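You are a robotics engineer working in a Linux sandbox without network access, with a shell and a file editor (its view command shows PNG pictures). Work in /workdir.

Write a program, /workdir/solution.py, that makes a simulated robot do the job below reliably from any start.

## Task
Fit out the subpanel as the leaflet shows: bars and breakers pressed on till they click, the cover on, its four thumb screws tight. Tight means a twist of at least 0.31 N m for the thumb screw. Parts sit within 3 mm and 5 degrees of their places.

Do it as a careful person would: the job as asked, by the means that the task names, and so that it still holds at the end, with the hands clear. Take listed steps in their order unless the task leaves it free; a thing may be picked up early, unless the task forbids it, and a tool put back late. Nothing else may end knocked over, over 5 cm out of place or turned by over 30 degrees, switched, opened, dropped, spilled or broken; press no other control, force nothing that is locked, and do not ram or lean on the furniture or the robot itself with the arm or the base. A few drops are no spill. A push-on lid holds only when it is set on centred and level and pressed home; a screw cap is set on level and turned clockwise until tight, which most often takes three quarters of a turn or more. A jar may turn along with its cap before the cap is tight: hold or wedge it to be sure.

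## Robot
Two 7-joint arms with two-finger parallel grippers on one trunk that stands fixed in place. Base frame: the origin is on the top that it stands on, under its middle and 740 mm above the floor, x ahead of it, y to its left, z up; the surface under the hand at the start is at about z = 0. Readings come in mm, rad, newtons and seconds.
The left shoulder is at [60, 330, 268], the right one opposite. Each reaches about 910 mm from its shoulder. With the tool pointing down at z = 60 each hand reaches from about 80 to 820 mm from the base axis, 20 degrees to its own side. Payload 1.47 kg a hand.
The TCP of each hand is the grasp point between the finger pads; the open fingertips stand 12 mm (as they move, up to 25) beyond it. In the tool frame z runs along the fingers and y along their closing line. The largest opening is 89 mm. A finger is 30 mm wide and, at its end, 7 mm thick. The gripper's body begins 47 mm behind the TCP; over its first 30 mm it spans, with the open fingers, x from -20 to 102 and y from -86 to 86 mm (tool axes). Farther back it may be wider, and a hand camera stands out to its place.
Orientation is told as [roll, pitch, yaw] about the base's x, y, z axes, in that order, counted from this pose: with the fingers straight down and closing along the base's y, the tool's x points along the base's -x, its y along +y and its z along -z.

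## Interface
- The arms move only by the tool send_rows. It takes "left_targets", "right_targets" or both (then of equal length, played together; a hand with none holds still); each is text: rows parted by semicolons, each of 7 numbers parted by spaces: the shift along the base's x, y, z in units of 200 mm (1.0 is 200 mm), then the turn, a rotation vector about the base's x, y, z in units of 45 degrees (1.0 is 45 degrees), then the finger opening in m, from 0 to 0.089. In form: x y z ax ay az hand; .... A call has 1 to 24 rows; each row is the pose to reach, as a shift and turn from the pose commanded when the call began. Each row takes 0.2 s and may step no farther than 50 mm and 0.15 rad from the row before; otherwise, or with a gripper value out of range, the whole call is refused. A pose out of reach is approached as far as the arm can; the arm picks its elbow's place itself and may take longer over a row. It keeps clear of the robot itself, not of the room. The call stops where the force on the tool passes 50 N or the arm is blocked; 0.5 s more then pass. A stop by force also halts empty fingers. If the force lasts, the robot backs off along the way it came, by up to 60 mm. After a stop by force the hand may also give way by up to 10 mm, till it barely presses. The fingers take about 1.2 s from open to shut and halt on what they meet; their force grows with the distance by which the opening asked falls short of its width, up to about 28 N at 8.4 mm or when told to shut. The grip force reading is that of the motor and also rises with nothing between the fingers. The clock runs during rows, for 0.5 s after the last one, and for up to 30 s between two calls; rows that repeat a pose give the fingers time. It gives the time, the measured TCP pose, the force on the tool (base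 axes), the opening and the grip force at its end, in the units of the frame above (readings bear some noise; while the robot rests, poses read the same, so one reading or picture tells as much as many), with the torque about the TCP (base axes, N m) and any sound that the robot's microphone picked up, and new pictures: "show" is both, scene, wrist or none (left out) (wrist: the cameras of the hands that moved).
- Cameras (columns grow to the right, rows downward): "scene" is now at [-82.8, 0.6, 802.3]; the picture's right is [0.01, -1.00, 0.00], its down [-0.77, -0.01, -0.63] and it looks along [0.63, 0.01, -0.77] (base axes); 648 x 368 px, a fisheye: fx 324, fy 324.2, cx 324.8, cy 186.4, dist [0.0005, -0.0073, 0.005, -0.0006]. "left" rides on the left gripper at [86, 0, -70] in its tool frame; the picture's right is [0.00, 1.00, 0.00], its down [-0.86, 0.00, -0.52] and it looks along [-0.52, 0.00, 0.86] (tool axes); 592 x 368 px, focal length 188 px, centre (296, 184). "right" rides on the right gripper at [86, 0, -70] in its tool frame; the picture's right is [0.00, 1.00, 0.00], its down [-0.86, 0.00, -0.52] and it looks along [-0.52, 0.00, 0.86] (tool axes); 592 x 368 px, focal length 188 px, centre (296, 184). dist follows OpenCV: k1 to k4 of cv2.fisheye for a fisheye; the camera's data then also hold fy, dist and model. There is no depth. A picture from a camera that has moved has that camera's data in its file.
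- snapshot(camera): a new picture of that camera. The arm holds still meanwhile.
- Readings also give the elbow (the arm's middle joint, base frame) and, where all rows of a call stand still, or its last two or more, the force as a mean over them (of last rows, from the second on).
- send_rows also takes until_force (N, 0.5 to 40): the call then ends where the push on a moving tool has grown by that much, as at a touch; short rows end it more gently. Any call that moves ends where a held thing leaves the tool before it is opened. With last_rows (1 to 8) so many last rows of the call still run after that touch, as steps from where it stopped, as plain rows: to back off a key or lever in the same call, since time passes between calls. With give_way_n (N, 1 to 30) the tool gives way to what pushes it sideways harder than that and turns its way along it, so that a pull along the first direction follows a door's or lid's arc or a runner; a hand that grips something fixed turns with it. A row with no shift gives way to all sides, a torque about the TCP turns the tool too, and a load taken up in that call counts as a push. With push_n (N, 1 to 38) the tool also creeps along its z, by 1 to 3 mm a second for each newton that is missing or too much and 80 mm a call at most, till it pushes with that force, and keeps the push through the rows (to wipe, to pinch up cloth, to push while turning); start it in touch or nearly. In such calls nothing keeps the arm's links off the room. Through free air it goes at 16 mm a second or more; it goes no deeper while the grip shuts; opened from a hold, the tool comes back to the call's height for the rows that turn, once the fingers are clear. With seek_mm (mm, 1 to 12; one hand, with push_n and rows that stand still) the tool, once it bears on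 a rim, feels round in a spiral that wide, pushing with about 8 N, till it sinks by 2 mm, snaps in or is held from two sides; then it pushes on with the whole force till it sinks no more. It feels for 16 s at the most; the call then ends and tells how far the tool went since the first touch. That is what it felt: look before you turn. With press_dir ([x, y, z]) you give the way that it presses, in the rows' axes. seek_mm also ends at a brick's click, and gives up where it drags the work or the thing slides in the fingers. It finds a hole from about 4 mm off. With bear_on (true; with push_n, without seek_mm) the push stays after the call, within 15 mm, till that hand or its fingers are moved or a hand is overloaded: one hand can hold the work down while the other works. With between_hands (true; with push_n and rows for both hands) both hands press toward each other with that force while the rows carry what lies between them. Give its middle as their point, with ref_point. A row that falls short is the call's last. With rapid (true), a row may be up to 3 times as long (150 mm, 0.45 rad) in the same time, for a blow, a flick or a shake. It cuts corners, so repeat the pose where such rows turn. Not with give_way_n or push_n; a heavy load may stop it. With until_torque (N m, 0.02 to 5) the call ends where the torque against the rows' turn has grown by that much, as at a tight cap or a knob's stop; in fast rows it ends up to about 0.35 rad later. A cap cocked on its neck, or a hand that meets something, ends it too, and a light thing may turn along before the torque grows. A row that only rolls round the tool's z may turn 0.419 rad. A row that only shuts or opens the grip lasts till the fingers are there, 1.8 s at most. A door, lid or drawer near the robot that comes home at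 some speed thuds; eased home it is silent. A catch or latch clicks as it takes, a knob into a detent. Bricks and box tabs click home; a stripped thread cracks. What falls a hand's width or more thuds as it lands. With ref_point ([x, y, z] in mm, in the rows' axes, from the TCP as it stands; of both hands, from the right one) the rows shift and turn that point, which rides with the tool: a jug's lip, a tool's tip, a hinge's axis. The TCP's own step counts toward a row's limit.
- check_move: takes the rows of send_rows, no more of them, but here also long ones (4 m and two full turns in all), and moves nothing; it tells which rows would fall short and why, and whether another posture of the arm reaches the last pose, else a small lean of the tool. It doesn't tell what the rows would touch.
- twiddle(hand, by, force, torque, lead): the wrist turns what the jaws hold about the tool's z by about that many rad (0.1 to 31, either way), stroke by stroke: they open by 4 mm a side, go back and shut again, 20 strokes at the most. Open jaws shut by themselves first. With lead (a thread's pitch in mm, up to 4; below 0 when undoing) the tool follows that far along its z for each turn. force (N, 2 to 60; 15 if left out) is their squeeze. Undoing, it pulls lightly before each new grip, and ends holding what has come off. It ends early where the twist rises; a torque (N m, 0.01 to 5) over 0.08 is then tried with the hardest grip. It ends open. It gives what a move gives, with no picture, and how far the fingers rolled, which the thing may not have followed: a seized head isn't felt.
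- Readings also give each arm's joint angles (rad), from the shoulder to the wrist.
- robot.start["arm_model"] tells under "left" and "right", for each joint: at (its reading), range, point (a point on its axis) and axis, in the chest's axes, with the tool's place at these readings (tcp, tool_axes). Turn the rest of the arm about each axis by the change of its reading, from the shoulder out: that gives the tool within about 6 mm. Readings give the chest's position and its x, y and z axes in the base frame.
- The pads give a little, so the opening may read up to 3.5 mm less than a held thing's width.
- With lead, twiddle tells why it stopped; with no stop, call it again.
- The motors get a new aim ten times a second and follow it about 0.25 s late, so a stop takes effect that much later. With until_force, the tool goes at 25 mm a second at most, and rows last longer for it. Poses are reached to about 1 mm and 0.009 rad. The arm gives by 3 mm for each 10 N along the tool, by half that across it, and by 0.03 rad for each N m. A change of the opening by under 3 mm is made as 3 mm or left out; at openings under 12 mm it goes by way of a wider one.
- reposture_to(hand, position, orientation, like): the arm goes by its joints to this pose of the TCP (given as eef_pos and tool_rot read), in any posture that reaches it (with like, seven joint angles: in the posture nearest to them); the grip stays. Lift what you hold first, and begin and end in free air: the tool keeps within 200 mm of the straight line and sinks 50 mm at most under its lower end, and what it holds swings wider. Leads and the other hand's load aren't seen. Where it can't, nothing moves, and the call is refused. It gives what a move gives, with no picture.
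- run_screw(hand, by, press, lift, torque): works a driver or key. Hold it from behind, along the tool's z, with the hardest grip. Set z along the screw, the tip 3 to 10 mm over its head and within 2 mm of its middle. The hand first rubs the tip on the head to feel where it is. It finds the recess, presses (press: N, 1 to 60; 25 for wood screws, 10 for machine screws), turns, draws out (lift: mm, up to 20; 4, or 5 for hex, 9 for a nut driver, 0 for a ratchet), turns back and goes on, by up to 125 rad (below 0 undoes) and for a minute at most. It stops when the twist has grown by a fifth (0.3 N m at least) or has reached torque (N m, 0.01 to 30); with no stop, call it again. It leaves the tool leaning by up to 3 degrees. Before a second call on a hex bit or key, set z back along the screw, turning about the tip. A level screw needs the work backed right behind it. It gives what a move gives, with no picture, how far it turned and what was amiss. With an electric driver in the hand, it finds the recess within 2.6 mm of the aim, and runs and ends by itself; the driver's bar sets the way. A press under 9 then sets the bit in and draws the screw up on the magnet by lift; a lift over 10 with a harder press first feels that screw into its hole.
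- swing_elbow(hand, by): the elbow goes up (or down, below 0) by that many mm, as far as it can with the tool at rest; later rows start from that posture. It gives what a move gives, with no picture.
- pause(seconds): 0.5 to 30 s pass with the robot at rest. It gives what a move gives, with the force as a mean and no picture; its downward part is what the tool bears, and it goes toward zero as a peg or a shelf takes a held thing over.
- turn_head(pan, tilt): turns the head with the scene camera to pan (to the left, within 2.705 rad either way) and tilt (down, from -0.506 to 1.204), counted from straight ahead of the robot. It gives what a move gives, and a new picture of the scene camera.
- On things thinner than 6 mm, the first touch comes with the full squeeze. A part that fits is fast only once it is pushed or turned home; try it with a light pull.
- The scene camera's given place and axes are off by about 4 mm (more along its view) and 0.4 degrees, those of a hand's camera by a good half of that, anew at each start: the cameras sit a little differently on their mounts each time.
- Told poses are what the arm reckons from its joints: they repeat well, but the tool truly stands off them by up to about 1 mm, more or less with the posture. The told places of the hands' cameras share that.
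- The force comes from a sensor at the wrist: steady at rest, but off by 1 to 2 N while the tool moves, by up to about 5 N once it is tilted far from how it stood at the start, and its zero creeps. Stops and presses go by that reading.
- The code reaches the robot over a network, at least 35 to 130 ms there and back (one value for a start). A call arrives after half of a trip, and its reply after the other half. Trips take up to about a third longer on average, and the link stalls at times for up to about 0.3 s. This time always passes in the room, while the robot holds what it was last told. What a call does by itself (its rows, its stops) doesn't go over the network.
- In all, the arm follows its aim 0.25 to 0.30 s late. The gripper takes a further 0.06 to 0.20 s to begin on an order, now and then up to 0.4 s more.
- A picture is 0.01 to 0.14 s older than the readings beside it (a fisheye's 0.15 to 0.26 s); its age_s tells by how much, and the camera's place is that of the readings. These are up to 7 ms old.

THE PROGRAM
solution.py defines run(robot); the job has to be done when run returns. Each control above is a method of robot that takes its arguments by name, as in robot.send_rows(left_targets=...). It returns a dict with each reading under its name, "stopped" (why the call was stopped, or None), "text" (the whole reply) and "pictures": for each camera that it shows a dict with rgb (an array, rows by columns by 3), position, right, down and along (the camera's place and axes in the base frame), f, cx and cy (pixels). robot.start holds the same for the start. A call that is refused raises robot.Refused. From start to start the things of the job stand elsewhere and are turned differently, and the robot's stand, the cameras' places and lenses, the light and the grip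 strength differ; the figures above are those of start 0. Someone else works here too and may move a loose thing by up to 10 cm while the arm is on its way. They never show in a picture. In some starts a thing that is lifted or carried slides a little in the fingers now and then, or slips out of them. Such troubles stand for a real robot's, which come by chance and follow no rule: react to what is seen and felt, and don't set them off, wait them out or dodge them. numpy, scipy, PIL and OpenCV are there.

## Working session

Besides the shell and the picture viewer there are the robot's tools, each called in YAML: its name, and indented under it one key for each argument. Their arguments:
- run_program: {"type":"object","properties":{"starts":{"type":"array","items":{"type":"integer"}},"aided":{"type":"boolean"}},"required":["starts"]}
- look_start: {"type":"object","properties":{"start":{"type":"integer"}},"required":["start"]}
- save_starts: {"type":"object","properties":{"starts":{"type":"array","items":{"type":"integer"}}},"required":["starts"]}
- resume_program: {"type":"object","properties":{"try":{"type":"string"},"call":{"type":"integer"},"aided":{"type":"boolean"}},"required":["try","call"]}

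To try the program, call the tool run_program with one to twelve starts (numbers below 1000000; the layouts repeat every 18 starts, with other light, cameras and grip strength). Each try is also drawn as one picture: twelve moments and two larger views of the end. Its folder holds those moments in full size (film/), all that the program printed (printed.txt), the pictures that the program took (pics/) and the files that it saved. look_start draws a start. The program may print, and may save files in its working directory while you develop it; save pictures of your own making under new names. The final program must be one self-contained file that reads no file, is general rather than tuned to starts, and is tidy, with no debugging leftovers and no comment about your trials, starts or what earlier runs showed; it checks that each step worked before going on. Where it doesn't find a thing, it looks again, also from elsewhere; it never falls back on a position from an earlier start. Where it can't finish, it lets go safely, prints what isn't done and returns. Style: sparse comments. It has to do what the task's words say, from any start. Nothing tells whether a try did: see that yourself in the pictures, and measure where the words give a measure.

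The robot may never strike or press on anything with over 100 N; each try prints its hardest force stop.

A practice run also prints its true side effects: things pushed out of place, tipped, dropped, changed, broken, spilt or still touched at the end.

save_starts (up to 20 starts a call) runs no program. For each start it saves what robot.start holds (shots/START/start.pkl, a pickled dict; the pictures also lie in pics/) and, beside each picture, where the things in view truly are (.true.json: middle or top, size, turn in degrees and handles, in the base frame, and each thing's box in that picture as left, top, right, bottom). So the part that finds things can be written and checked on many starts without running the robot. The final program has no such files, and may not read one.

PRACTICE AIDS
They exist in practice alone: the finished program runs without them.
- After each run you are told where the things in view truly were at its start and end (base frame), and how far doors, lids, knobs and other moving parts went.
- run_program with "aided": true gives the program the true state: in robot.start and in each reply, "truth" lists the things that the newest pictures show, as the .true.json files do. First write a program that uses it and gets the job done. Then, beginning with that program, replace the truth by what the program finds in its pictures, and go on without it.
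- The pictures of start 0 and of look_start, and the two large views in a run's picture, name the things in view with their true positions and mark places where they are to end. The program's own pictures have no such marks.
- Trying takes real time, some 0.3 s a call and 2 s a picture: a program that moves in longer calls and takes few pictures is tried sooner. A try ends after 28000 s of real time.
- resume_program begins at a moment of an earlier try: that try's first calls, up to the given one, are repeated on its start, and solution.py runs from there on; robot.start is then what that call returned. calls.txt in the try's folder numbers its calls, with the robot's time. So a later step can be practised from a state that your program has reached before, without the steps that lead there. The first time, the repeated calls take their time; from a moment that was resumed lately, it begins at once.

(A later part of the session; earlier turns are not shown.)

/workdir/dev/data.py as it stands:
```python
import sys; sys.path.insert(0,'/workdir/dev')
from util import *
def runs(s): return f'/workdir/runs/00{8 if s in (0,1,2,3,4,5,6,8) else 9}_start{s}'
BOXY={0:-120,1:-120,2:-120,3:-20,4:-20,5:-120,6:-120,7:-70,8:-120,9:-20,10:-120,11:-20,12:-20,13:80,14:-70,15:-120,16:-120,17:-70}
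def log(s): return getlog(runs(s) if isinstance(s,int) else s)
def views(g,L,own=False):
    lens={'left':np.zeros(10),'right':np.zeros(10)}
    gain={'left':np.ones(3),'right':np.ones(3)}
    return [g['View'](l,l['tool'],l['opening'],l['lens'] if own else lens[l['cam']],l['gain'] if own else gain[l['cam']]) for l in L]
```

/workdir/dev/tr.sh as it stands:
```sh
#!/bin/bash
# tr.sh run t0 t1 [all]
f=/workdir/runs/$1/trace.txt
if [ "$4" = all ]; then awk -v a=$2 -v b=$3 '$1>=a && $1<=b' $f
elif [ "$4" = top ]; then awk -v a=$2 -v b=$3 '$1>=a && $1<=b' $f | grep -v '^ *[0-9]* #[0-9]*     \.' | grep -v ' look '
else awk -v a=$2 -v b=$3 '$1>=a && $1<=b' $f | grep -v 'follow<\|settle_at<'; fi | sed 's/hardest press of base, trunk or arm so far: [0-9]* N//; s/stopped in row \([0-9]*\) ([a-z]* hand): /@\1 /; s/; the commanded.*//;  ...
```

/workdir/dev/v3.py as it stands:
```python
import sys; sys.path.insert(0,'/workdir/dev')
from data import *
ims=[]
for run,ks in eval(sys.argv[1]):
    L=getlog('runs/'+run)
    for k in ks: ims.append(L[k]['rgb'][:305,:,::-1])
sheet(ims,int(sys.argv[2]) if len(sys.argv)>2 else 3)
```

run_program:
  starts: [0,5,6,8,10,12,13,15]
  aided: true

```text
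start 0: the program ran to its end; ended at 1537 s after 645 calls; force stops 0; side effects: none; picture: runs/022_start0/film.png
truly, at the start (base frame, mm): dead front cover middle [501.0, -486.0, 38.0], turned -6.0 degrees; double breaker middle [401.0, 296.0, 51.0], turned 90.0 degrees; plug-on breaker middle [517.0, 101.0, 51.0], turned 90.0 degrees; plug-on breaker middle [516.0, 317.0, 51.0], turned 90.0 degrees; plug-on breaker middle [402.0, 100.0, 51.0], turned 90.0 degrees; plug-on breaker middle [516.0, 155.0, 51.0], turned 90.0 degrees; plug-on breaker middle [401.0, 163.0, 51.0], turned 90.0 degrees; plug-on breaker middle [516.0, 263.0, 51.0], turned 90.0 degrees; plug-on breaker middle [516.0, 209.0, 51.0], turned 90.0 degrees; plug-on breaker middle [401.0, 226.0, 51.0], turned 90.0 degrees; neutral bar middle [678.0, 320.0, 23.0], turned 43.0 degrees; ground bar middle [653.0, 145.0, 24.0], turned 90.0 degrees; thumb screw middle [602.0, 119.0, 21.0], turned 90.0 degrees; thumb screw middle [668.0, 63.0, 14.0], turned -50.0 degrees; thumb screw middle [601.0, 239.0, 21.0], turned 90.0 degrees; thumb screw middle [687.0, 238.0, 9.0], turned 52.0 degrees
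truly, at the end (base frame, mm): dead front cover middle [498.0, -119.0, 74.0], turned -90.0 degrees; double breaker middle [497.0, -221.0, 47.0], turned 90.0 degrees; plug-on breaker middle [497.0, -183.0, 47.0], turned 90.0 degrees; plug-on breaker middle [497.0, -157.0, 47.0], turned 90.0 degrees; plug-on breaker middle [497.0, -132.0, 47.0], turned 90.0 degrees; plug-on breaker middle [498.0, -106.0, 47.0], turned 90.0 degrees; plug-on breaker middle [498.0, -81.0, 47.0], turned 90.0 degrees; plug-on breaker middle [498.0, -5.0, 47.0], turned 90.0 degrees; plug-on breaker middle [498.0, -30.0, 47.0], turned 90.0 degrees; plug-on breaker middle [498.0, -56.0, 47.0], turned 90.0 degrees; thumb screw middle [580.0, -267.0, 62.0], turned -84.0 degrees; thumb screw middle [581.0, 29.0, 62.0], turned -48.0 degrees; thumb screw middle [414.0, -267.0, 62.0], turned -13.0 degrees; thumb screw middle [415.0, 29.0, 62.0], turned 82.0 degrees; cover rest middle [476.0, -441.0, 10.0], turned 86.0 degrees; breaker board middle [511.0, 209.0, 9.0], turned 90.0 degrees
end 1536.9 calls 645 pics 94 cpu 45

start 5: the program ran to its end; ended at 1725 s after 735 calls; force stops 0; side effects: none; picture: runs/022_start5/film.png
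truly, at the start (base frame, mm): dead front cover middle [509.0, -512.0, 38.0], turned 118.0 degrees; double breaker middle [403.0, 293.0, 51.0], turned 90.0 degrees; plug-on breaker middle [518.0, 97.0, 51.0], turned 90.0 degrees; plug-on breaker middle [518.0, 313.0, 51.0], turned 90.0 degrees; plug-on breaker middle [403.0, 97.0, 51.0], turned 90.0 degrees; plug-on breaker middle [518.0, 151.0, 51.0], turned 90.0 degrees; plug-on breaker middle [403.0, 160.0, 51.0], turned 90.0 degrees; plug-on breaker middle [518.0, 259.0, 51.0], turned 90.0 degrees; plug-on breaker middle [518.0, 205.0, 51.0], turned 90.0 degrees; plug-on breaker middle [403.0, 223.0, 51.0], turned 90.0 degrees; neutral bar middle [655.0, 269.0, 24.0], turned 90.0 degrees; ground bar middle [674.0, 161.0, 24.0], turned -57.0 degrees; thumb screw middle [603.0, 115.0, 21.0], turned 90.0 degrees; thumb screw middle [600.0, 62.0, 12.0], turned -1.0 degrees; thumb screw middle [603.0, 235.0, 21.0], turned 90.0 degrees; thumb screw middle [603.0, 391.0, 14.0], turned -54.0 degrees
truly, at the end (base frame, mm): dead front cover middle [498.0, -120.0, 74.0], turned 90.0 degrees; double breaker middle [498.0, -221.0, 47.0], turned 90.0 degrees; plug-on breaker middle [498.0, -183.0, 47.0], turned 90.0 degrees; plug-on breaker middle [498.0, -158.0, 47.0], turned 90.0 degrees; plug-on breaker middle [498.0, -132.0, 47.0], turned 90.0 degrees; plug-on breaker middle [499.0, -107.0, 47.0], turned 90.0 degrees; plug-on breaker middle [499.0, -82.0, 47.0], turned 90.0 degrees; plug-on breaker middle [499.0, -5.0, 47.0], turned 90.0 degrees; plug-on breaker middle [499.0, -31.0, 47.0], turned 90.0 degrees; plug-on breaker middle [499.0, -56.0, 47.0], turned 90.0 degrees; thumb screw middle [581.0, -268.0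, 62.0], turned -82.0 degrees; thumb screw middle [582.0, 28.0, 62.0], turned 112.0 degrees; thumb screw middle [415.0, -267.0, 62.0], turned -17.0 degrees; thumb screw middle [416.0, 29.0, 62.0], turned -114.0 degrees; cover rest middle [503.0, -436.0, 10.0], turned 87.0 degrees; breaker board middle [513.0, 205.0, 9.0], turned 90.0 degrees
510 blue: it slipped out of the fingers; trying again
1496 screw: it slipped out of the fingers; trying again
end 1725.1 calls 735 pics 107 cpu 81

start 6: the program ran to its end; ended at 1726 s after 718 calls; force stops 0; side effects: none; picture: runs/022_start6/film.png
truly, at the start (base frame, mm): dead front cover middle [442.0, -540.0, 33.0], turned 93.0 degrees; double breaker middle [371.0, 288.0, 51.0], turned 99.0 degrees; plug-on breaker middle [517.0, 113.0, 51.0], turned 99.0 degrees; plug-on breaker middle [482.0, 326.0, 51.0], turned 99.0 degrees; plug-on breaker middle [404.0, 95.0, 51.0], turned 99.0 degrees; plug-on breaker middle [508.0, 167.0, 51.0], turned 99.0 degrees; plug-on breaker middle [393.0, 157.0, 51.0], turned 99.0 degrees; plug-on breaker middle [490.0, 273.0, 51.0], turned 99.0 degrees; plug-on breaker middle [499.0, 220.0, 51.0], turned 99.0 degrees; plug-on breaker middle [383.0, 219.0, 51.0], turned 99.0 degrees; neutral bar middle [624.0, 305.0, 24.0], turned 99.0 degrees; ground bar middle [645.0, 179.0, 24.0], turned 99.0 degrees; thumb screw middle [598.0, 145.0, 21.0], turned 99.0 degrees; thumb screw middle [588.0, 204.0, 21.0], turned 99.0 degrees; thumb screw middle [578.0, 263.0, 21.0], turned 99.0 degrees; thumb screw middle [568.0, 323.0, 21.0], turned 99.0 degrees
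truly, at the end (base frame, mm): dead front cover middle [495.0, -117.0, 74.0], turned 90.0 degrees; double breaker middle [496.0, -219.0, 47.0], turned 90.0 degrees; plug-on breaker middle [496.0, -131.0, 47.0], turned 90.0 degrees; plug-on breaker middle [496.0, -156.0, 47.0], turned 90.0 degrees; plug-on breaker middle [496.0, -181.0, 47.0], turned 90.0 degrees; plug-on breaker middle [496.0, -105.0, 47.0], turned 90.0 degrees; plug-on breaker middle [496.0, -80.0, 47.0], turned 90.0 degrees; plug-on breaker middle [496.0, -4.0, 47.0], turned 90.0 degrees; plug-on breaker middle [496.0, -29.0, 47.0], turned 90.0 degrees; plug-on breaker middle [496.0, -54.0, 47.0], turned 90.0 degrees; thumb screw middle [579.0, -266.0, 62.0], turned -66.0 degrees; thumb screw middle [413.0, -266.0, 62.0], turned -5.0 degrees; thumb screw middle [580.0, 30.0, 62.0], turned -67.0 degrees; thumb screw middle [414.0, 30.0, 62.0], turned -82.0 degrees; cover rest middle [445.0, -441.0, 10.0], turned 90.0 degrees; breaker board middle [494.0, 219.0, 9.0], turned 99.0 degrees
746 cover: it does not show in the hand; trying again
1266 screw: it does not turn down tight; trying again
1303 screw: it sticks where it is; trying again
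end 1726.3 calls 718 pics 106 cpu 50

start 8: the program ran to its end; ended at 366 s after 160 calls; force stops 0; side effects: none; picture: runs/022_start8/film.png
truly, at the start (base frame, mm): dead front cover middle [440.0, -460.0, 38.0], turned 7.0 degrees; double breaker middle [365.0, 290.0, 51.0], turned 90.0 degrees; plug-on breaker middle [481.0, 94.0, 51.0], turned 90.0 degrees; plug-on breaker middle [480.0, 310.0, 51.0], turned 90.0 degrees; plug-on breaker middle [366.0, 94.0, 51.0], turned 90.0 degrees; plug-on breaker middle [481.0, 148.0, 51.0], turned 90.0 degrees; plug-on breaker middle [366.0, 157.0, 51.0], turned 90.0 degrees; plug-on breaker middle [481.0, 256.0, 51.0], turned 90.0 degrees; plug-on breaker middle [481.0, 202.0, 51.0], turned 90.0 degrees; plug-on breaker middle [366.0, 220.0, 51.0], turned 90.0 degrees; neutral bar middle [617.0, 266.0, 24.0], turned 90.0 degrees; ground bar middle [618.0, 138.0, 24.0], turned 90.0 degrees; thumb screw middle [566.0, 112.0, 21.0], turned 90.0 degrees; thumb screw middle [566.0, 172.0, 21.0], turned 90.0 degrees; thumb screw middle [566.0, 232.0, 21.0], turned 90.0 degrees; thumb screw middle [565.0, 292.0, 21.0], turned 90.0 degrees
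truly, at the end (base frame, mm): dead front cover middle [440.0, -460.0, 38.0], turned 7.0 degrees; double breaker middle [365.0, 290.0, 51.0], turned 90.0 degrees; plug-on breaker middle [481.0, 94.0, 51.0], turned 90.0 degrees; plug-on breaker middle [480.0, 310.0, 51.0], turned 90.0 degrees; plug-on breaker middle [366.0, 94.0, 51.0], turned 90.0 degrees; plug-on breaker middle [481.0, 148.0, 51.0], turned 90.0 degrees; plug-on breaker middle [366.0, 157.0, 51.0], turned 90.0 degrees; plug-on breaker middle [481.0, 256.0, 51.0], turned 90.0 degrees; plug-on breaker middle [481.0, 202.0, 51.0], turned 90.0 degrees; plug-on breaker middle [366.0, 220.0, 51.0], turned 90.0 degrees; neutral bar middle [448.0, -78.0, 10.0], turned -94.0 degrees; ground bar middle [618.0, 138.0, 24.0], turned 90.0 degrees; thumb screw middle [566.0, 112.0, 21.0], turned 90.0 degrees; thumb screw middle [566.0, 172.0, 21.0], turned 90.0 degrees; thumb screw middle [566.0, 232.0, 21.0], turned 90.0 degrees; thumb screw middle [565.0, 292.0, 21.0], turned 90.0 degrees
110 silver: it does not sit in its place; trying again
120 silver: there is no room to grasp it; trying again
135 silver: there is no room to grasp it; trying again
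152 silver: there is no room to grasp it; trying again
170 silver: there is no room to grasp it; trying again
187 silver: there is no room to grasp it; trying again
204 silver: there is no room to grasp it; trying again
220 silver: there is no room to grasp it; trying again
237 silver: there is no room to grasp it; trying again
254 silver: there is no room to grasp it; trying again
270 silver: there is no room to grasp it; trying again
287 silver: there is no room to grasp it; trying again
304 silver: there is no room to grasp it; trying again
321 silver: there is no room to grasp it; trying again
338 silver: there is no room to grasp it; trying again
356 silver: there is no room to grasp it; trying again
364 silver bar: it could not be fitted
364 not done: silver bar, copper bar, white breaker in slot 7, white breaker in slot 4, green breaker in slot 1, red breaker in slot 3, red breaker in slot 5, red breaker in slot 9, blue breaker in slot 6, blue breaker in slot 8, blue breaker in slot 10, cover, thumb screw 1, thumb screw 2, thumb screw 3, thumb screw 4, all breakers latched
end 366.2 calls 160 pics 66 cpu 86

start 10: the program ran to its end; ended at 47 s after 36 calls; force stops 0; side effects: none; picture: runs/022_start10/film.png
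truly, at the start (base frame, mm): dead front cover middle [546.0, -510.0, 34.0], turned 103.0 degrees; double breaker middle [403.0, 293.0, 51.0], turned 90.0 degrees; plug-on breaker middle [518.0, 97.0, 51.0], turned 90.0 degrees; plug-on breaker middle [518.0, 313.0, 51.0], turned 90.0 degrees; plug-on breaker middle [403.0, 97.0, 51.0], turned 90.0 degrees; plug-on breaker middle [518.0, 151.0, 51.0], turned 90.0 degrees; plug-on breaker middle [403.0, 160.0, 51.0], turned 90.0 degrees; plug-on breaker middle [518.0, 259.0, 51.0], turned 90.0 degrees; plug-on breaker middle [518.0, 205.0, 51.0], turned 90.0 degrees; plug-on breaker middle [403.0, 223.0, 51.0], turned 90.0 degrees; neutral bar middle [655.0, 269.0, 24.0], turned 90.0 degrees; ground bar middle [688.0, 118.0, 6.0], turned -92.0 degrees; thumb screw middle [601.0, 374.0, 14.0], turned -165.0 degrees; thumb screw middle [603.0, 175.0, 21.0], turned 90.0 degrees; thumb screw middle [603.0, 235.0, 21.0], turned 90.0 degrees; thumb screw middle [603.0, 295.0, 21.0], turned 90.0 degrees
truly, at the end (base frame, mm): dead front cover middle [546.0, -510.0, 34.0], turned 103.0 degrees; double breaker middle [403.0, 293.0, 51.0], turned 90.0 degrees; plug-on breaker middle [518.0, 97.0, 51.0], turned 90.0 degrees; plug-on breaker middle [518.0, 313.0, 51.0], turned 90.0 degrees; plug-on breaker middle [403.0, 97.0, 51.0], turned 90.0 degrees; plug-on breaker middle [518.0, 151.0, 51.0], turned 90.0 degrees; plug-on breaker middle [403.0, 160.0, 51.0], turned 90.0 degrees; plug-on breaker middle [518.0, 259.0, 51.0], turned 90.0 degrees; plug-on breaker middle [518.0, 205.0, 51.0], turned 90.0 degrees; plug-on breaker middle [403.0, 223.0, 51.0], turned 90.0 degrees; neutral bar middle [655.0, 269.0, 24.0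], turned 90.0 degrees; ground bar middle [688.0, 118.0, 6.0], turned -92.0 degrees; thumb screw middle [601.0, 374.0, 14.0], turned -165.0 degrees; thumb screw middle [603.0, 175.0, 21.0], turned 90.0 degrees; thumb screw middle [603.0, 235.0, 21.0], turned 90.0 degrees; thumb screw middle [603.0, 295.0, 21.0], turned 90.0 degrees
45 finding the box and the parts: the board with the parts was not found
45 not done: finding the box and the parts, silver bar, copper bar, white breaker in slot 7, white breaker in slot 4, green breaker in slot 1, red breaker in slot 3, red breaker in slot 5, red breaker in slot 9, blue breaker in slot 6, blue breaker in slot 8, blue breaker in slot 10, cover, thumb screw 1, thumb screw 2, thumb screw 3, thumb screw 4, all breakers latched
end 47.1 calls 36 pics 14 cpu 3

start 12: the program ran to its end; ended at 1655 s after 873 calls; force stops 0; side effects: none; picture: runs/022_start12/film.png
truly, at the start (base frame, mm): dead front cover middle [518.0, -424.0, 37.0], turned -61.0 degrees; double breaker middle [394.0, 384.0, 51.0], turned 90.0 degrees; plug-on breaker middle [509.0, 188.0, 51.0], turned 90.0 degrees; plug-on breaker middle [509.0, 404.0, 51.0], turned 90.0 degrees; plug-on breaker middle [394.0, 188.0, 51.0], turned 90.0 degrees; plug-on breaker middle [509.0, 242.0, 51.0], turned 90.0 degrees; plug-on breaker middle [394.0, 251.0, 51.0], turned 90.0 degrees; plug-on breaker middle [509.0, 350.0, 51.0], turned 90.0 degrees; plug-on breaker middle [509.0, 296.0, 51.0], turned 90.0 degrees; plug-on breaker middle [394.0, 314.0, 51.0], turned 90.0 degrees; neutral bar middle [658.0, 388.0, 24.0], turned 86.0 degrees; ground bar middle [650.0, 161.0, 22.0], turned 81.0 degrees; thumb screw middle [594.0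, 206.0, 21.0], turned 90.0 degrees; thumb screw middle [594.0, 266.0, 21.0], turned 90.0 degrees; thumb screw middle [594.0, 326.0, 21.0], turned 90.0 degrees; thumb screw middle [567.0, 502.0, 12.0], turned 138.0 degrees
truly, at the end (base frame, mm): dead front cover middle [500.0, -14.0, 74.0], turned -90.0 degrees; double breaker middle [499.0, -116.0, 47.0], turned 90.0 degrees; plug-on breaker middle [499.0, -77.0, 47.0], turned 90.0 degrees; plug-on breaker middle [499.0, -52.0, 47.0], turned 90.0 degrees; plug-on breaker middle [499.0, -27.0, 47.0], turned 90.0 degrees; plug-on breaker middle [500.0, -1.0, 47.0], turned 90.0 degrees; plug-on breaker middle [500.0, 24.0, 47.0], turned 90.0 degrees; plug-on breaker middle [500.0, 100.0, 47.0], turned 90.0 degrees; plug-on breaker middle [500.0, 75.0, 47.0], turned 90.0 degrees; plug-on breaker middle [500.0, 50.0, 47.0], turned 90.0 degrees; thumb screw middle [582.0, -162.0, 62.0], turned -85.0 degrees; thumb screw middle [416.0, -162.0, 64.0], turned 71.0 degrees; thumb screw middle [594.0, 326.0, 21.0], turned 90.0 degrees; thumb screw middle [567.0, 502.0, 12.0], turned 138.0 degrees; cover rest middle [493.0, -346.0, 10.0], turned 105.0 degrees; breaker board middle [504.0, 296.0, 9.0], turned 90.0 degrees
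651 cover: it does not show in the hand; trying again
1148 screw: it does not turn down tight; trying again
1184 screw: it sticks where it is; trying again
1206 screw: it is not where it was; trying again
1235 screw: it sticks where it is; trying again
1269 screw: it sticks where it is; trying again
1304 screw: it sticks where it is; trying again
1338 screw: it sticks where it is; trying again
1373 screw: it sticks where it is; trying again
1396 screw: it is not where it was; trying again
1426 screw: it sticks where it is; trying again
1462 screw: it sticks where it is; trying again
1498 screw: it sticks where it is; trying again
1531 screw: it sticks where it is; trying again
1568 screw: it sticks where it is; trying again
1605 screw: it sticks where it is; trying again
1643 screw: it sticks where it is; trying again
1652 thumb screw 2: it could not be fitted
1652 not done: thumb screw 2, thumb screw 3, thumb screw 4, all breakers latched
end 1654.8 calls 873 pics 135 cpu 55

start 13: the program ran to its end; ended at 1309 s after 563 calls; force stops 0; side effects: none; picture: runs/022_start13/film.png
truly, at the start (base frame, mm): dead front cover middle [534.0, -291.0, 38.0], turned 42.0 degrees; double breaker middle [375.0, 486.0, 51.0], turned 100.0 degrees; plug-on breaker middle [523.0, 313.0, 51.0], turned 100.0 degrees; plug-on breaker middle [485.0, 526.0, 51.0], turned 100.0 degrees; plug-on breaker middle [410.0, 293.0, 51.0], turned 100.0 degrees; plug-on breaker middle [513.0, 366.0, 51.0], turned 100.0 degrees; plug-on breaker middle [399.0, 355.0, 51.0], turned 100.0 degrees; plug-on breaker middle [494.0, 472.0, 51.0], turned 100.0 degrees; plug-on breaker middle [504.0, 419.0, 51.0], turned 100.0 degrees; plug-on breaker middle [388.0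, 417.0, 51.0], turned 100.0 degrees; neutral bar middle [622.0, 491.0, 24.0], turned -97.0 degrees; ground bar middle [665.0, 319.0, 24.0], turned 99.0 degrees; thumb screw middle [603.0, 346.0, 21.0], turned 100.0 degrees; thumb screw middle [593.0, 405.0, 21.0], turned 100.0 degrees; thumb screw middle [582.0, 464.0, 21.0], turned 100.0 degrees; thumb screw middle [572.0, 523.0, 21.0], turned 100.0 degrees
truly, at the end (base frame, mm): dead front cover middle [497.0, 81.0, 74.0], turned 90.0 degrees; double breaker middle [498.0, -21.0, 47.0], turned 90.0 degrees; plug-on breaker middle [498.0, 68.0, 47.0], turned 90.0 degrees; plug-on breaker middle [498.0, 42.0, 47.0], turned 90.0 degrees; plug-on breaker middle [498.0, 17.0, 47.0], turned 90.0 degrees; plug-on breaker middle [498.0, 93.0, 47.0], turned 90.0 degrees; plug-on breaker middle [498.0, 118.0, 47.0], turned 90.0 degrees; plug-on breaker middle [498.0, 195.0, 47.0], turned 90.0 degrees; plug-on breaker middle [498.0, 169.0, 47.0], turned 90.0 degrees; plug-on breaker middle [498.0, 144.0, 47.0], turned 90.0 degrees; thumb screw middle [581.0, -68.0, 62.0], turned 8.0 degrees; thumb screw middle [415.0, -68.0, 62.0], turned -79.0 degrees; thumb screw middle [580.0, 228.0, 62.0], turned -78.0 degrees; thumb screw middle [414.0, 228.0, 62.0], turned -78.0 degrees; breaker board middle [499.0, 418.0, 9.0], turned 100.0 degrees; cover rest middle [522.0, -233.0, 10.0], turned 94.0 degrees
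end 1308.6 calls 563 pics 77 cpu 34

start 15: the program ran to its end; ended at 1524 s after 616 calls; force stops 0; side effects: none; picture: runs/022_start15/film.png
truly, at the start (base frame, mm): dead front cover middle [472.0, -466.0, 38.0], turned -174.0 degrees; double breaker middle [390.0, 285.0, 51.0], turned 89.0 degrees; plug-on breaker middle [500.0, 87.0, 51.0], turned 89.0 degrees; plug-on breaker middle [505.0, 303.0, 51.0], turned 89.0 degrees; plug-on breaker middle [385.0, 89.0, 51.0], turned 89.0 degrees; plug-on breaker middle [502.0, 141.0, 51.0], turned 89.0 degrees; plug-on breaker middle [387.0, 152.0, 51.0], turned 89.0 degrees; plug-on breaker middle [504.0, 249.0, 51.0], turned 89.0 degrees; plug-on breaker middle [503.0, 195.0, 51.0], turned 89.0 degrees; plug-on breaker middle [388.0, 215.0, 51.0], turned 89.0 degrees; neutral bar middle [650.0, 330.0, 21.0], turned -91.0 degrees; ground bar middle [654.0, 78.0, 24.0], turned 52.0 degrees; thumb screw middle [592.0, 375.0, 12.0], turned -2.0 degrees; thumb screw middle [452.0, 345.0, 14.0], turned 0.0 degrees; thumb screw middle [588.0, 223.0, 21.0], turned 89.0 degrees; thumb screw middle [590.0, 283.0, 21.0], turned 89.0 degrees
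truly, at the end (base frame, mm): dead front cover middle [496.0, -119.0, 74.0], turned -90.0 degrees; double breaker middle [497.0, -221.0, 47.0], turned 90.0 degrees; plug-on breaker middle [497.0, -183.0, 47.0], turned 90.0 degrees; plug-on breaker middle [497.0, -157.0, 47.0], turned 90.0 degrees; plug-on breaker middle [497.0, -132.0, 47.0], turned 90.0 degrees; plug-on breaker middle [497.0, -107.0, 47.0], turned 90.0 degrees; plug-on breaker middle [497.0, -81.0, 47.0], turned 90.0 degrees; plug-on breaker middle [497.0, -5.0, 47.0], turned 90.0 degrees; plug-on breaker middle [497.0, -31.0, 47.0], turned 90.0 degrees; plug-on breaker middle [497.0, -56.0, 47.0], turned 90.0 degrees; thumb screw middle [414.0, 29.0, 62.0], turned 86.0 degrees; thumb screw middle [580.0, 28.0, 62.0], turned -173.0 degrees; thumb screw middle [580.0, -268.0, 62.0], turned -81.0 degrees; thumb screw middle [414.0, -267.0, 62.0], turned -151.0 degrees; cover rest middle [472.0, -466.0, 10.0], turned 96.0 degrees; breaker board middle [498.0, 195.0, 9.0], turned 89.0 degrees
end 1524.2 calls 616 pics 81 cpu 36
```

```bash
cd /workdir; dev/tr.sh 022_start8 75 122 all
```

```text
 75 #48  l swing<pick<bring_nearer [618.1 266.6 88.3] ln [0 0] yaw -90 F [0.3 0.1 0.1] op 24.4 J [ 26 29 -22 105 14 49 87]
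 80 #49  l ease_to<pick<bring_nearer [617.3 266.6 45 ] ln [0 0] yaw -90 F [ 0 -0.1 0 ] op 24.4 J [ 25 33 -21 106 16 44 86]
 82 #50  l grip<pick<bring_nearer [617.4 266.6 45.1] ln [0 0] yaw -90 F [ 0.3 0.1 -0.1] op 12.0 J [ 25 33 -21 106 16 44 86]
 84 #51  l ease_to<lift<bring_nearer [618.1 266.2 58.7] ln [0 0] yaw -90 F [ 0 0.4 -0.5] op 12.0 J [ 25 32 -21 106 15 45 86]
 86 #52  l rise<lift<bring_nearer [617.7 265.6 131.9] ln [0 0] yaw -90 F [-0.1 0.3 -0.7] op 12.0 J [ 27 25 -23 103 12 55 89]
 90 #53  l swing<travel<put<bring_nearer [427.1 -75 131.6] ln [0 0] yaw 90 F [ 0.2 0.4 -0.6] op 12.0 J [ 65 21 -19 107 9 53 -48]
 92 #54  l ease_to<travel<put<bring_nearer [426.4 -75.4 88.5] ln [0 0] yaw 90 F [ 0 0.2 -0.7] op 12.0 J [ 64 25 -17 109 10 47 -49]
 92 #55 look 19 l aim<put<bring_nearer
 92 #55 in_hand d [-2.6 0 6.4] turn [0 0.3 0 ] m 0.44
 92 #55 fit track_box d [0.2 0 0 ] turn [ 0 0 -0.1] m 0.79
 93 #56  l swing<aim<put<bring_nearer [427.4 -78.3 95.5] ln [ 0 0] yaw 90 F [-0.1 0.2 -0.7] op 12.0 J [ 67 25 -21 108 11 49 -49]
 95 #57  l ease_to<feel_in<put<bring_nearer [427.1 -77.6 72 ] ln [ 0 0] yaw 90 F [ 0 0.1 -0.4] op 12.0 J [ 66 28 -19 109 12 46 -50]
 98 #58  l ease_to<arrived<feel_in<put [427.5 -78.6 65.1] ln [ 0 0] yaw 90 F [ 0.3 -0.1 0.3] T [-60 0 10] op 12.0 @11 TOUCH
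 99 #59  l grip<release<put<bring_nearer [427.2 -78.2 64.8] ln [ 0 0] yaw 90 F [0 0.2 0.2] op 17.2 J [ 65 28 -19 109 12 45 -50]
 100 #60  l rise<press_on<press_home [426.9 -77.8 128.4] ln [ 0 0] yaw 90 F [-0.2 0.2 -0.2] op 17.2 J [ 66 22 -20 107 9 53 -48]
 101 #61  l swing<travel<press_on<press_home [427 -74.8 128.6] ln [ 0 0] yaw 90 F [0.1 0.3 0 ] op 17.2 J [ 66 22 -20 107 9 53 -48]
 102 #62  l grip<travel<press_on<press_home [427 -74.8 128.5] ln [ 0 0] yaw 90 F [-0.1 0.4 0.2] op 0.0 J [ 66 22 -20 107 9 53 -48]
 105 #63  l ease_to<travel<press_on<press_home [426.4 -75.2 81.4] ln [ 0 0] yaw 90 F [0 0.3 0.4] op 0.0 J [ 65 26 -18 109 11 46 -49]
 109 #64  l ease_to<press_on<press_home [426.6 -74.8 63.3] ln [ 0 0] yaw 90 F [0 0.2 0.2] op 0.0 J [ 64 28 -17 110 11 44 -50]
 110 #65  l press_on<press_home [426.9 -74.8 93.1] ln [ 0 0] yaw 90 F [0.1 0.3 0.2] op 0.0 J [ 64 25 -18 109 10 48 -49]
 110 #65 PRINT silver: it does not sit in its place; trying again
 110 #65 LET GO
 111 #66  l rise<let_go [426.7 -74.5 128 ] ln [ 0 0] yaw 90 F [0.2 0.5 0 ] op 0.0 J [ 64 21 -18 107 8 52 -48]
 114 #67  l swing<travel<view_from<refind_box [ 478.7 -120.1 239.9] ln [0 0] yaw -180 F [ 0 0.5 -0.1] op 0.0 J [ 62 30 -21 76 11 76 41]
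 116 #68  l grip<travel<view_from<refind_box [ 478.7 -120 240.2] ln [0 0] yaw -180 F [0.2 0.5 0 ] op 88.8 J [ 62 30 -21 76 11 76 41]
 116 #69 look 20 l view_from<refind_box
 116 #69 fit track_box d [0.1 0.3 0 ] turn [0 0 0.1] m 0.85
 117 #70  l swing<travel<view_from<close_views [427.2 -74.3 130 ] ln [0 0] yaw -180 F [0 0.3 0.2] op 88.8 J [ 69 22 -23 107 11 53 41]
 117 #71 look 21 l view_from<close_views<inspect<locate
 120 #72  l swing<travel<view_from<close_views [427.4 -74.5 130.5] ln [0 0] yaw -90 F [-0.1 0.3 0.2] op 88.8 J [ 69 22 -23 107 11 53 130]
 120 #73 look 22 l view_from<close_views<inspect<locate
 120 #73 INSPECT silver [427 -74.7 35.4] -> [454.5 -78.8 10.1] tilt 93 yaw 166.2 cpu 1
 120 #73 PLAN none silver [454.5 -78.8 10.1] tilt 93 yaw 166.2 cpu 0.2
 120 #73 PUSH silver
 120 #73 PRINT silver: there is no room to grasp it; trying again
 120 #73 LET GO
```

```bash
cd /workdir && dev/tr.sh 022_start12 1040 1190 all | cut -c1-175
```

```text
1042 #504  l tighten [ 414.4 -168.4 90.5] ln [0 0] yaw 15 F [-0.3 0.2 -0.4] op 37.6 fingers rolled: 3.84 strokes: 2 J [ 31 39 30 90 -22 57 -97]
1047 #505  l swing<tighten [ 415 -168.2 89.9] ln [0 0] yaw -125 F [-0.1 0.4 -0.2] op 37.6 J [ 72 38 -22 90 16 56 100]
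1056 #506  l tighten [ 414.9 -168.3 90.7] ln [0 0] yaw 15 F [ 0.2 0.1 -0.1] op 37.6 fingers rolled: 3.84 strokes: 2 J [ 32 39 29 90 -22 57 -97]
1061 #507  l swing<tighten [ 414.3 -168.4 89.5] ln [0 0] yaw -124 F [ 0 0.2 -0.4] op 37.2 J [ 71 37 -21 90 15 55 101]
1070 #508  l tighten [ 421.8 -160.1 91.3] ln [-1 0] yaw 15 F [ 0.1 0.1 -0.4] op 37.6 fingers rolled: 3.84 strokes: 2 J [ 30 39 30 91 -22 55 -98]
1075 #509  l swing<tighten [ 414.9 -167.8 89.8] ln [0 0] yaw -125 F [ 0.1 0.4 -0.4] op 37.2 J [ 71 38 -21 90 16 56 100]
1085 #510  l tighten [ 421.1 -160.4 90.3] ln [0 0] yaw 15 F [ 0.2 0.3 -0.6] op 37.6 fingers rolled: 3.84 strokes: 2 J [ 30 39 29 91 -22 56 -98]
1089 #511  l swing<tighten [ 414 -168.1 89.8] ln [0 0] yaw -124 F [ 0 0 -0.4] op 37.6 J [ 71 37 -21 90 15 55 101]
1099 #512  l tighten [ 422 -159.5 90.5] ln [0 0] yaw 16 F [ 0.2 0.2 -0.5] op 37.6 fingers rolled: 3.84 strokes: 2 J [ 30 39 30 91 -22 56 -98]
1104 #513  l swing<tighten [ 414.4 -168 89.9] ln [0 0] yaw -125 F [ 0.1 0.4 -0.6] op 37.6 J [ 71 37 -21 90 15 55 101]
1113 #514  l tighten [ 421.5 -160.3 90.7] ln [0 0] yaw 16 F [ 0 0.2 -0.6] op 37.6 fingers rolled: 3.84 strokes: 2 J [ 30 39 30 91 -22 56 -98]
1118 #515  l swing<tighten [ 414.8 -168.6 90 ] ln [0 0] yaw -125 F [ 0.1 0.7 -0.4] op 37.2 J [ 71 38 -21 90 16 56 101]
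1127 #516  l tighten [ 421.5 -160.2 90.1] ln [-1 0] yaw 15 F [ 0.1 0.4 -0.5] op 37.6 fingers rolled: 3.84 strokes: 2 J [ 30 39 30 91 -22 55 -98]
1132 #517  l swing<tighten [ 414.9 -168.2 90.4] ln [0 0] yaw -125 F [ 0.1 0.2 -0.6] op 37.6 J [ 72 38 -22 90 16 56 100]
1141 #518  l tighten [ 421.4 -160.3 90.7] ln [0 0] yaw 16 F [ 0.3 0.5 -0.7] op 37.6 fingers rolled: 3.84 strokes: 2 J [ 30 39 29 91 -21 56 -98]
1146 #519  l swing<tighten [ 415.1 -168.2 89.7] ln [0 0] yaw -124 F [ 0.2 0.3 -0.4] op 36.8 J [ 72 38 -22 90 16 56 100]
1147 #520  l tighten [ 414.3 -168.3 120.3] ln [0 0] yaw -124 F [ 0.1 0.2 -0.8] op 40.0 J [ 72 35 -22 89 15 59 101]
1148 #521  l swing<tighten [ 415.1 -168.2 122.4] ln [0 0] yaw -125 F [ 0.2 0.1 -0.4] op 40.0 J [ 72 35 -22 88 15 60 101]
1148 #522 look 73 l tighten
1148 #522 fit tighten d [ 0 0 -2.5] turn [ 0 0 0] m 0.08
1148 #522 PRINT screw: it does not turn down tight; trying again
1148 #522 LET GO
1148 #523  l rise<let_go [ 414.7 -168.2 128.3] ln [0 0] yaw -125 F [ 0.3 0.4 -0.7] op 40.0 J [ 72 35 -22 88 14 60 101]
1151 #524  l swing<travel<view_from<refind_box [478.3 -21.2 240 ] ln [0 0] yaw -180 F [ 0.2 0.3 -0.3] op 40.0 J [ 57 15 -19 97 5 69 36]
1152 #525  l grip<travel<view_from<refind_box [478.2 -21.2 239.8] ln [0 0] yaw -180 F [ 0 0.2 -0.6] op 88.8 J [ 57 15 -19 97 5 69 37]
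1152 #526 look 74 l view_from<refind_box
1152 #526 fit track_box d [2.3 0.6 0 ] turn [ 0 0 -0.3] m 0.60
1152 #526 fit track_box d [77 81.8 0 ] turn [ 0 0 15.7] m 0.82
1155 #527  l swing<travel<view_from<close_views [ 417.5 -161.2 140.5] ln [0 0] yaw -180 F [ 0.1 0.5 -0.8] op 88.8 J [ 71 33 -22 89 13 61 46]
1155 #528 look 75 l view_from<close_views<inspect<locate
1158 #529  l swing<travel<view_from<close_views [ 416.7 -162.7 140.5] ln [0 0] yaw -90 F [ 0.4 0.3 -0.4] op 88.8 J [ 71 33 -22 89 13 61 136]
1158 #530 look 76 l view_from<close_views<inspect<locate
1158 #530 INSPECT screw [ 417 -162.6 65.1] -> [ 403.9 -174.3 59.9] tilt 56 yaw 44.7 cpu 0
1158 #530 PLAN screw [ 403.9 -174.3 59.9] tilt 56 yaw 44.7 -> [ 417 -162.6 51 ] tilt 0 yaw -0.0 left cost 22 w 25 op 37 rel 35 g [-9.1 0 40.1] leans 41 15 cpu 0.6
1163 #531  l swing<travel<pick<bring_nearer [ 412.1 -148.4 148.2] ln [-11 17] yaw 158 F [ 0.8 0.4 -0.9] op 88.8 J [ 61 33 -19 87 32 70 9]
1166 #532  l swing<travel<pick<bring_nearer [ 423.5 -154.3 134.7] ln [-29 29] yaw 45 F [ 1.2 0 -1.1] op 88.8 J [ 53 36 -18 89 54 73 -122]
1168 #533  l grip<travel<pick<bring_nearer [ 423.5 -154.4 134.6] ln [-29 29] yaw 45 F [ 1.1 -0.1 -1.2] op 37.2 J [ 53 36 -18 89 54 73 -122]
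1168 #534 look 77 l pick<bring_nearer
1168 #534 fit pick d [-0.8 -0.4 0 ] turn [0 0 0] m 0.45
1169 #535  l swing<pick<bring_nearer [ 422.6 -154.5 131.1] ln [-29 29] yaw 45 F [ 1.2 0 -0.8] op 37.2 J [ 53 36 -17 90 54 73 -123]
1174 #536  l ease_to<pick<bring_nearer [ 423.5 -154.7 90.8] ln [-29 29] yaw 45 F [ 1.1 0 -0.9] op 37.2 J [ 52 40 -16 90 56 70 -126]
1175 #537  l grip<pick<bring_nearer [ 423.5 -154.7 90.9] ln [-29 29] yaw 45 F [ 1.1 0.1 -0.6] op 24.8 J [ 52 40 -16 90 56 70 -126]
1177 #538  l ease_to<lift<bring_nearer [ 423.5 -154.7 90.9] ln [-29 29] yaw 45 F [ 1.2 0.2 -0.9] T [-30 240 -40] op 24.8 @4 TOUCH
1177 #539  l lift<bring_nearer [ 423.5 -154.7 90.9] ln [-29 29] yaw 45 F [0.3 0.9 1.2] op 24.8 J [ 52 40 -16 90 56 70 -126]
1179 #540  l ease_to<lift<bring_nearer [ 423.5 -154.7 90.9] ln [-29 29] yaw 45 F [ 1.3 -0.3 -1 ] T [-10 260 -50] op 24.8 @5 TOUCH
1180 #541  l lift<bring_nearer [ 423.5 -154.7 90.9] ln [-29 29] yaw 45 F [-0.6 3.1 1.6] op 24.8 J [ 52 40 -16 90 56 70 -125]
1181 #542  l ease_to<lift<bring_nearer [ 423.5 -154.7 90.9] ln [-29 29] yaw 45 F [ 1.2 1.6 -1 ] T [-10 210 -70] op 24.8 @4 TOUCH
1182 #543  l lift<bring_nearer [ 423.5 -154.7 90.9] ln [-29 29] yaw 45 F [-2.2 5.3 1 ] op 24.8 J [ 52 40 -15 90 55 70 -126]
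1183 #544  l ease_to<lift<bring_nearer [ 423.5 -154.7 90.9] ln [-29 29] yaw 45 F [-0.3 4.2 -0.8] T [ 10 170 -130] op 24.8 @5 TOUCH
1184 #545  l lift<bring_nearer [ 423.5 -154.7 90.9] ln [-29 29] yaw 45 F [-2.5 6 0 ] op 24.8 J [ 51 40 -15 90 55 69 -126]
1184 #545 PRINT screw: it sticks where it is; trying again
1184 #545 LET GO
1185 #546  l ease_to<let_go [ 423.5 -154.7 90.9] ln [-29 29] yaw 45 F [-1.8 5.3 -1 ] T [ -20 170 -170] op 24.8 @3 TOUCH
1188 #547  l grip<release<let_go [ 423.5 -154.8 91 ] ln [-29 29] yaw 44 F [ 1 0 -0.6] op 30.4 J [ 51 40 -15 90 55 69 -126]
1188 #548  l rise<let_go [ 424.5 -155.3 132.5] ln [-29 29] yaw 45 F [ 1.3 0.2 -1.1] op 30.4 J [ 51 36 -15 89 53 72 -122]
```

```bash
cd /workdir && dev/tr.sh 022_start12 960 1042 all | cut -c1-165; echo; dev/tr.sh 022_start6 1085 1165 all | cut -c1-165
```

```text
 960 #486  l ease_to<arrived<feel_in<put [ 415.3 -169.3 94.6] ln [ 0 0] yaw -150 F [-0.4 0.1 -0.1] T [ 30 -20 10] op 24.8 @11 TOUCH
 967 #487  l seek<feel_in<put<bring_nearer [ 414.5 -168.3 90.8] ln [0 0] yaw -150 F [0.2 0.4 0.4] T [-80 -30 -10] op 24.8 the left tool went since the first touch: [
 968 #488  l grip<release<put<bring_nearer [ 414.5 -168.4 90.8] ln [0 0] yaw -150 F [-0.2 0.4 -0.4] op 34.4 J [ 69 37 -18 90 14 55 77]
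 969 #489  l rise<tighten [ 414.5 -168.4 128.9] ln [0 0] yaw -150 F [ 0 0.1 -0.4] op 34.4 J [ 69 34 -19 89 12 59 77]
 970 #490  l swing<travel<tighten [ 415.2 -169.5 127.5] ln [0 0] yaw -125 F [-0.2 0.2 -0.2] op 34.4 J [ 72 35 -23 88 15 60 101]
 972 #491  l grip<travel<tighten [ 415.2 -169.5 127.5] ln [0 0] yaw -125 F [-0.2 0.2 -0.4] op 37.6 J [ 72 35 -23 88 15 60 101]
 972 #492  l ease_to<travel<tighten [ 415.4 -169.7 123.6] ln [0 0] yaw -125 F [ 0.1 0.2 -0.3] op 37.6 J [ 72 35 -23 88 15 59 101]
 972 #493 look 72 l tighten
 972 #493 fit tighten d [-0.8 1.2 0 ] turn [ 0 0 0] m 0.85
 974 #494  l swing<tighten [ 414.7 -167.7 112.9] ln [0 0] yaw -125 F [ 0.1 -0.1 -0.4] op 37.6 J [ 72 36 -23 89 15 58 101]
 976 #495  l ease_to<tighten [ 414.7 -168.2 92.5] ln [0 0] yaw -125 F [ 0.3 0.2 -0.4] op 37.6 J [ 72 37 -22 90 16 55 100]
 986 #496  l tighten [ 414.8 -168.3 92.2] ln [ 0 0] yaw 15 F [-0.2 -0.1 -0.2] op 37.6 fingers rolled: 3.84 strokes: 2 J [ 32 39 29 90 -22 57 -97]
 990 #497  l swing<tighten [ 414.4 -168.2 92.4] ln [0 0] yaw -124 F [ 0.1 0 -0.2] op 36.8 J [ 71 37 -21 90 15 56 101]
1000 #498  l tighten [ 414.9 -168.2 92.3] ln [0 0] yaw 15 F [-0.1 0.2 -0.4] op 37.6 fingers rolled: 3.84 strokes: 2 J [ 31 39 30 90 -22 57 -97]
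1005 #499  l swing<tighten [ 414.6 -168.1 92.3] ln [0 0] yaw -124 F [-0.1 0.2 -0.4] op 38.0 J [ 70 37 -20 90 15 56 101]
1014 #500  l tighten [ 414.6 -168.5 91.6] ln [0 0] yaw 15 F [ 0.2 0 -0.4] op 37.6 fingers rolled: 3.84 strokes: 2 J [ 31 39 30 90 -22 57 -97]
1019 #501  l swing<tighten [ 414.3 -168.8 91.4] ln [0 0] yaw -124 F [0 0.3 0 ] op 37.2 J [ 72 37 -21 90 16 56 101]
1028 #502  l tighten [ 414.9 -168.1 91.2] ln [0 0] yaw 15 F [-0.2 0.1 -0.6] op 37.6 fingers rolled: 3.84 strokes: 2 J [ 32 39 30 90 -22 57 -97]
1033 #503  l swing<tighten [ 414.6 -167.8 90.9] ln [0 0] yaw -125 F [ 0.2 0 -0.3] op 37.6 J [ 71 37 -21 90 15 55 101]
1042 #504  l tighten [ 414.4 -168.4 90.5] ln [0 0] yaw 15 F [-0.3 0.2 -0.4] op 37.6 fingers rolled: 3.84 strokes: 2 J [ 31 39 30 90 -22 57 -97]

1085 #543  l swing<travel<tighten [ 413.4 -265.5 128.7] ln [0 0] yaw -129 F [ 0.1 -0.4 -0.1] op 34.4 J [ 71 55 -24 54 21 74 102]
1087 #544  l grip<travel<tighten [ 413.4 -265.6 128.6] ln [0 0] yaw -129 F [ 0.1 -0.6 0.2] op 37.6 J [ 71 55 -24 54 21 74 102]
1088 #545  l ease_to<travel<tighten [ 413.1 -265.7 122.9] ln [0 0] yaw -129 F [-0.2 -0.5 0.2] op 37.6 J [ 71 55 -24 54 21 74 101]
1088 #546 look 83 l tighten
1088 #546 fit tighten d [ 0.5 -1 0 ] turn [ 0 0 0] m 0.58
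1089 #547  l swing<tighten [ 413.5 -266.7 113 ] ln [0 0] yaw -129 F [-0.3 -0.6 0 ] op 37.6 J [ 70 56 -21 55 18 72 102]
1092 #548  l ease_to<tighten [ 413.7 -266.5 92.3] ln [0 0] yaw -129 F [-0.2 -0.6 -0.1] op 37.6 J [ 70 57 -21 56 19 70 102]
1101 #549  l tighten [ 413.4 -266.5 92 ] ln [ 0 0] yaw 11 F [-0.2 -0.8 0.1] op 37.6 fingers rolled: 3.84 strokes: 2 J [ 47 58 25 56 -22 71 -101]
1106 #550  l swing<tighten [ 413.9 -266.2 92.8] ln [0 0] yaw -129 F [-0.2 -0.2 0 ] op 36.8 J [ 69 56 -20 56 18 70 103]
1116 #551  l tighten [ 412.9 -266.7 92.1] ln [ 0 0] yaw 11 F [ 0 -0.6 0 ] op 37.6 fingers rolled: 3.84 strokes: 2 J [ 47 58 24 56 -22 71 -101]
1121 #552  l swing<tighten [ 413.9 -266.1 92.2] ln [0 0] yaw -129 F [-0.2 -0.3 -0.3] op 37.6 J [ 69 57 -20 55 18 70 103]
1130 #553  l tighten [ 413.1 -266.6 91.8] ln [0 0] yaw 11 F [ 0.1 -0.6 0 ] op 37.2 fingers rolled: 3.84 strokes: 2 J [ 47 57 24 56 -21 70 -101]
1135 #554  l swing<tighten [ 413.5 -266.5 92.2] ln [0 0] yaw -129 F [-0.2 -0.4 -0.2] op 36.8 J [ 70 57 -21 56 19 70 102]
1145 #555  l tighten [ 413.5 -266.6 91.5] ln [0 0] yaw 11 F [ 0.1 -0.5 0.3] op 37.6 fingers rolled: 3.84 strokes: 2 J [ 47 58 24 56 -21 71 -101]
1150 #556  l swing<tighten [ 413.9 -266.8 91.3] ln [0 0] yaw -129 F [-0.2 -0.3 0.1] op 37.2 J [ 70 57 -21 55 18 70 102]
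1159 #557  l tighten [ 412.4 -265.4 91.3] ln [0 0] yaw 11 F [ 0.2 -0.5 0.1] op 37.6 fingers rolled: 3.84 strokes: 2 J [ 47 57 24 56 -22 70 -101]
1164 #558  l swing<tighten [ 414.2 -266.3 91.3] ln [ 0 0] yaw -129 F [ 0.4 -0.3 0 ] op 37.2 J [ 70 57 -20 56 18 70 103]
```

```bash
cd /workdir && cat dev/truth.py; python3 dev/truth.py 022_start8 neu 60 125; python3 dev/v3.py "[('022_start8',(19,21)),('022_start12',(71,72,73,75))]" 2
```

```text
import sys; sys.path.insert(0,'/workdir/dev')
from data import *
L=pickle.load(open('runs/%s/log.pkl'%sys.argv[1],'rb')); t0,t1=(float(a) for a in sys.argv[3:5]) if len(sys.argv)>3 else (0,1e9); seen=[]
for i,l in enumerate(L):
    for x in l['truth'] or []:
        key=(tuple(x['centre']),x['tilt'])
        if sys.argv[2] in x['name'] and all(np.abs(np.subtract(key[0],k[0])).max()>1.5 or abs(key[1]-k[1])>3 for k in seen):
            seen.append(key)
            if t0<=l['clock']<=t1: print(i,l['clock'],l['tag'][:30],x['name'][:8],x['centre'],'yaw',x['yaw'],'tilt',x['tilt'])
19 92.1 aim<put<bring_nearer neutral  [426.0, -75.0, 68.0] yaw -90.0 tilt 0
20 115.8 view_from<refind_box neutral  [448.0, -78.0, 10.0] yaw -94.0 tilt 90
```

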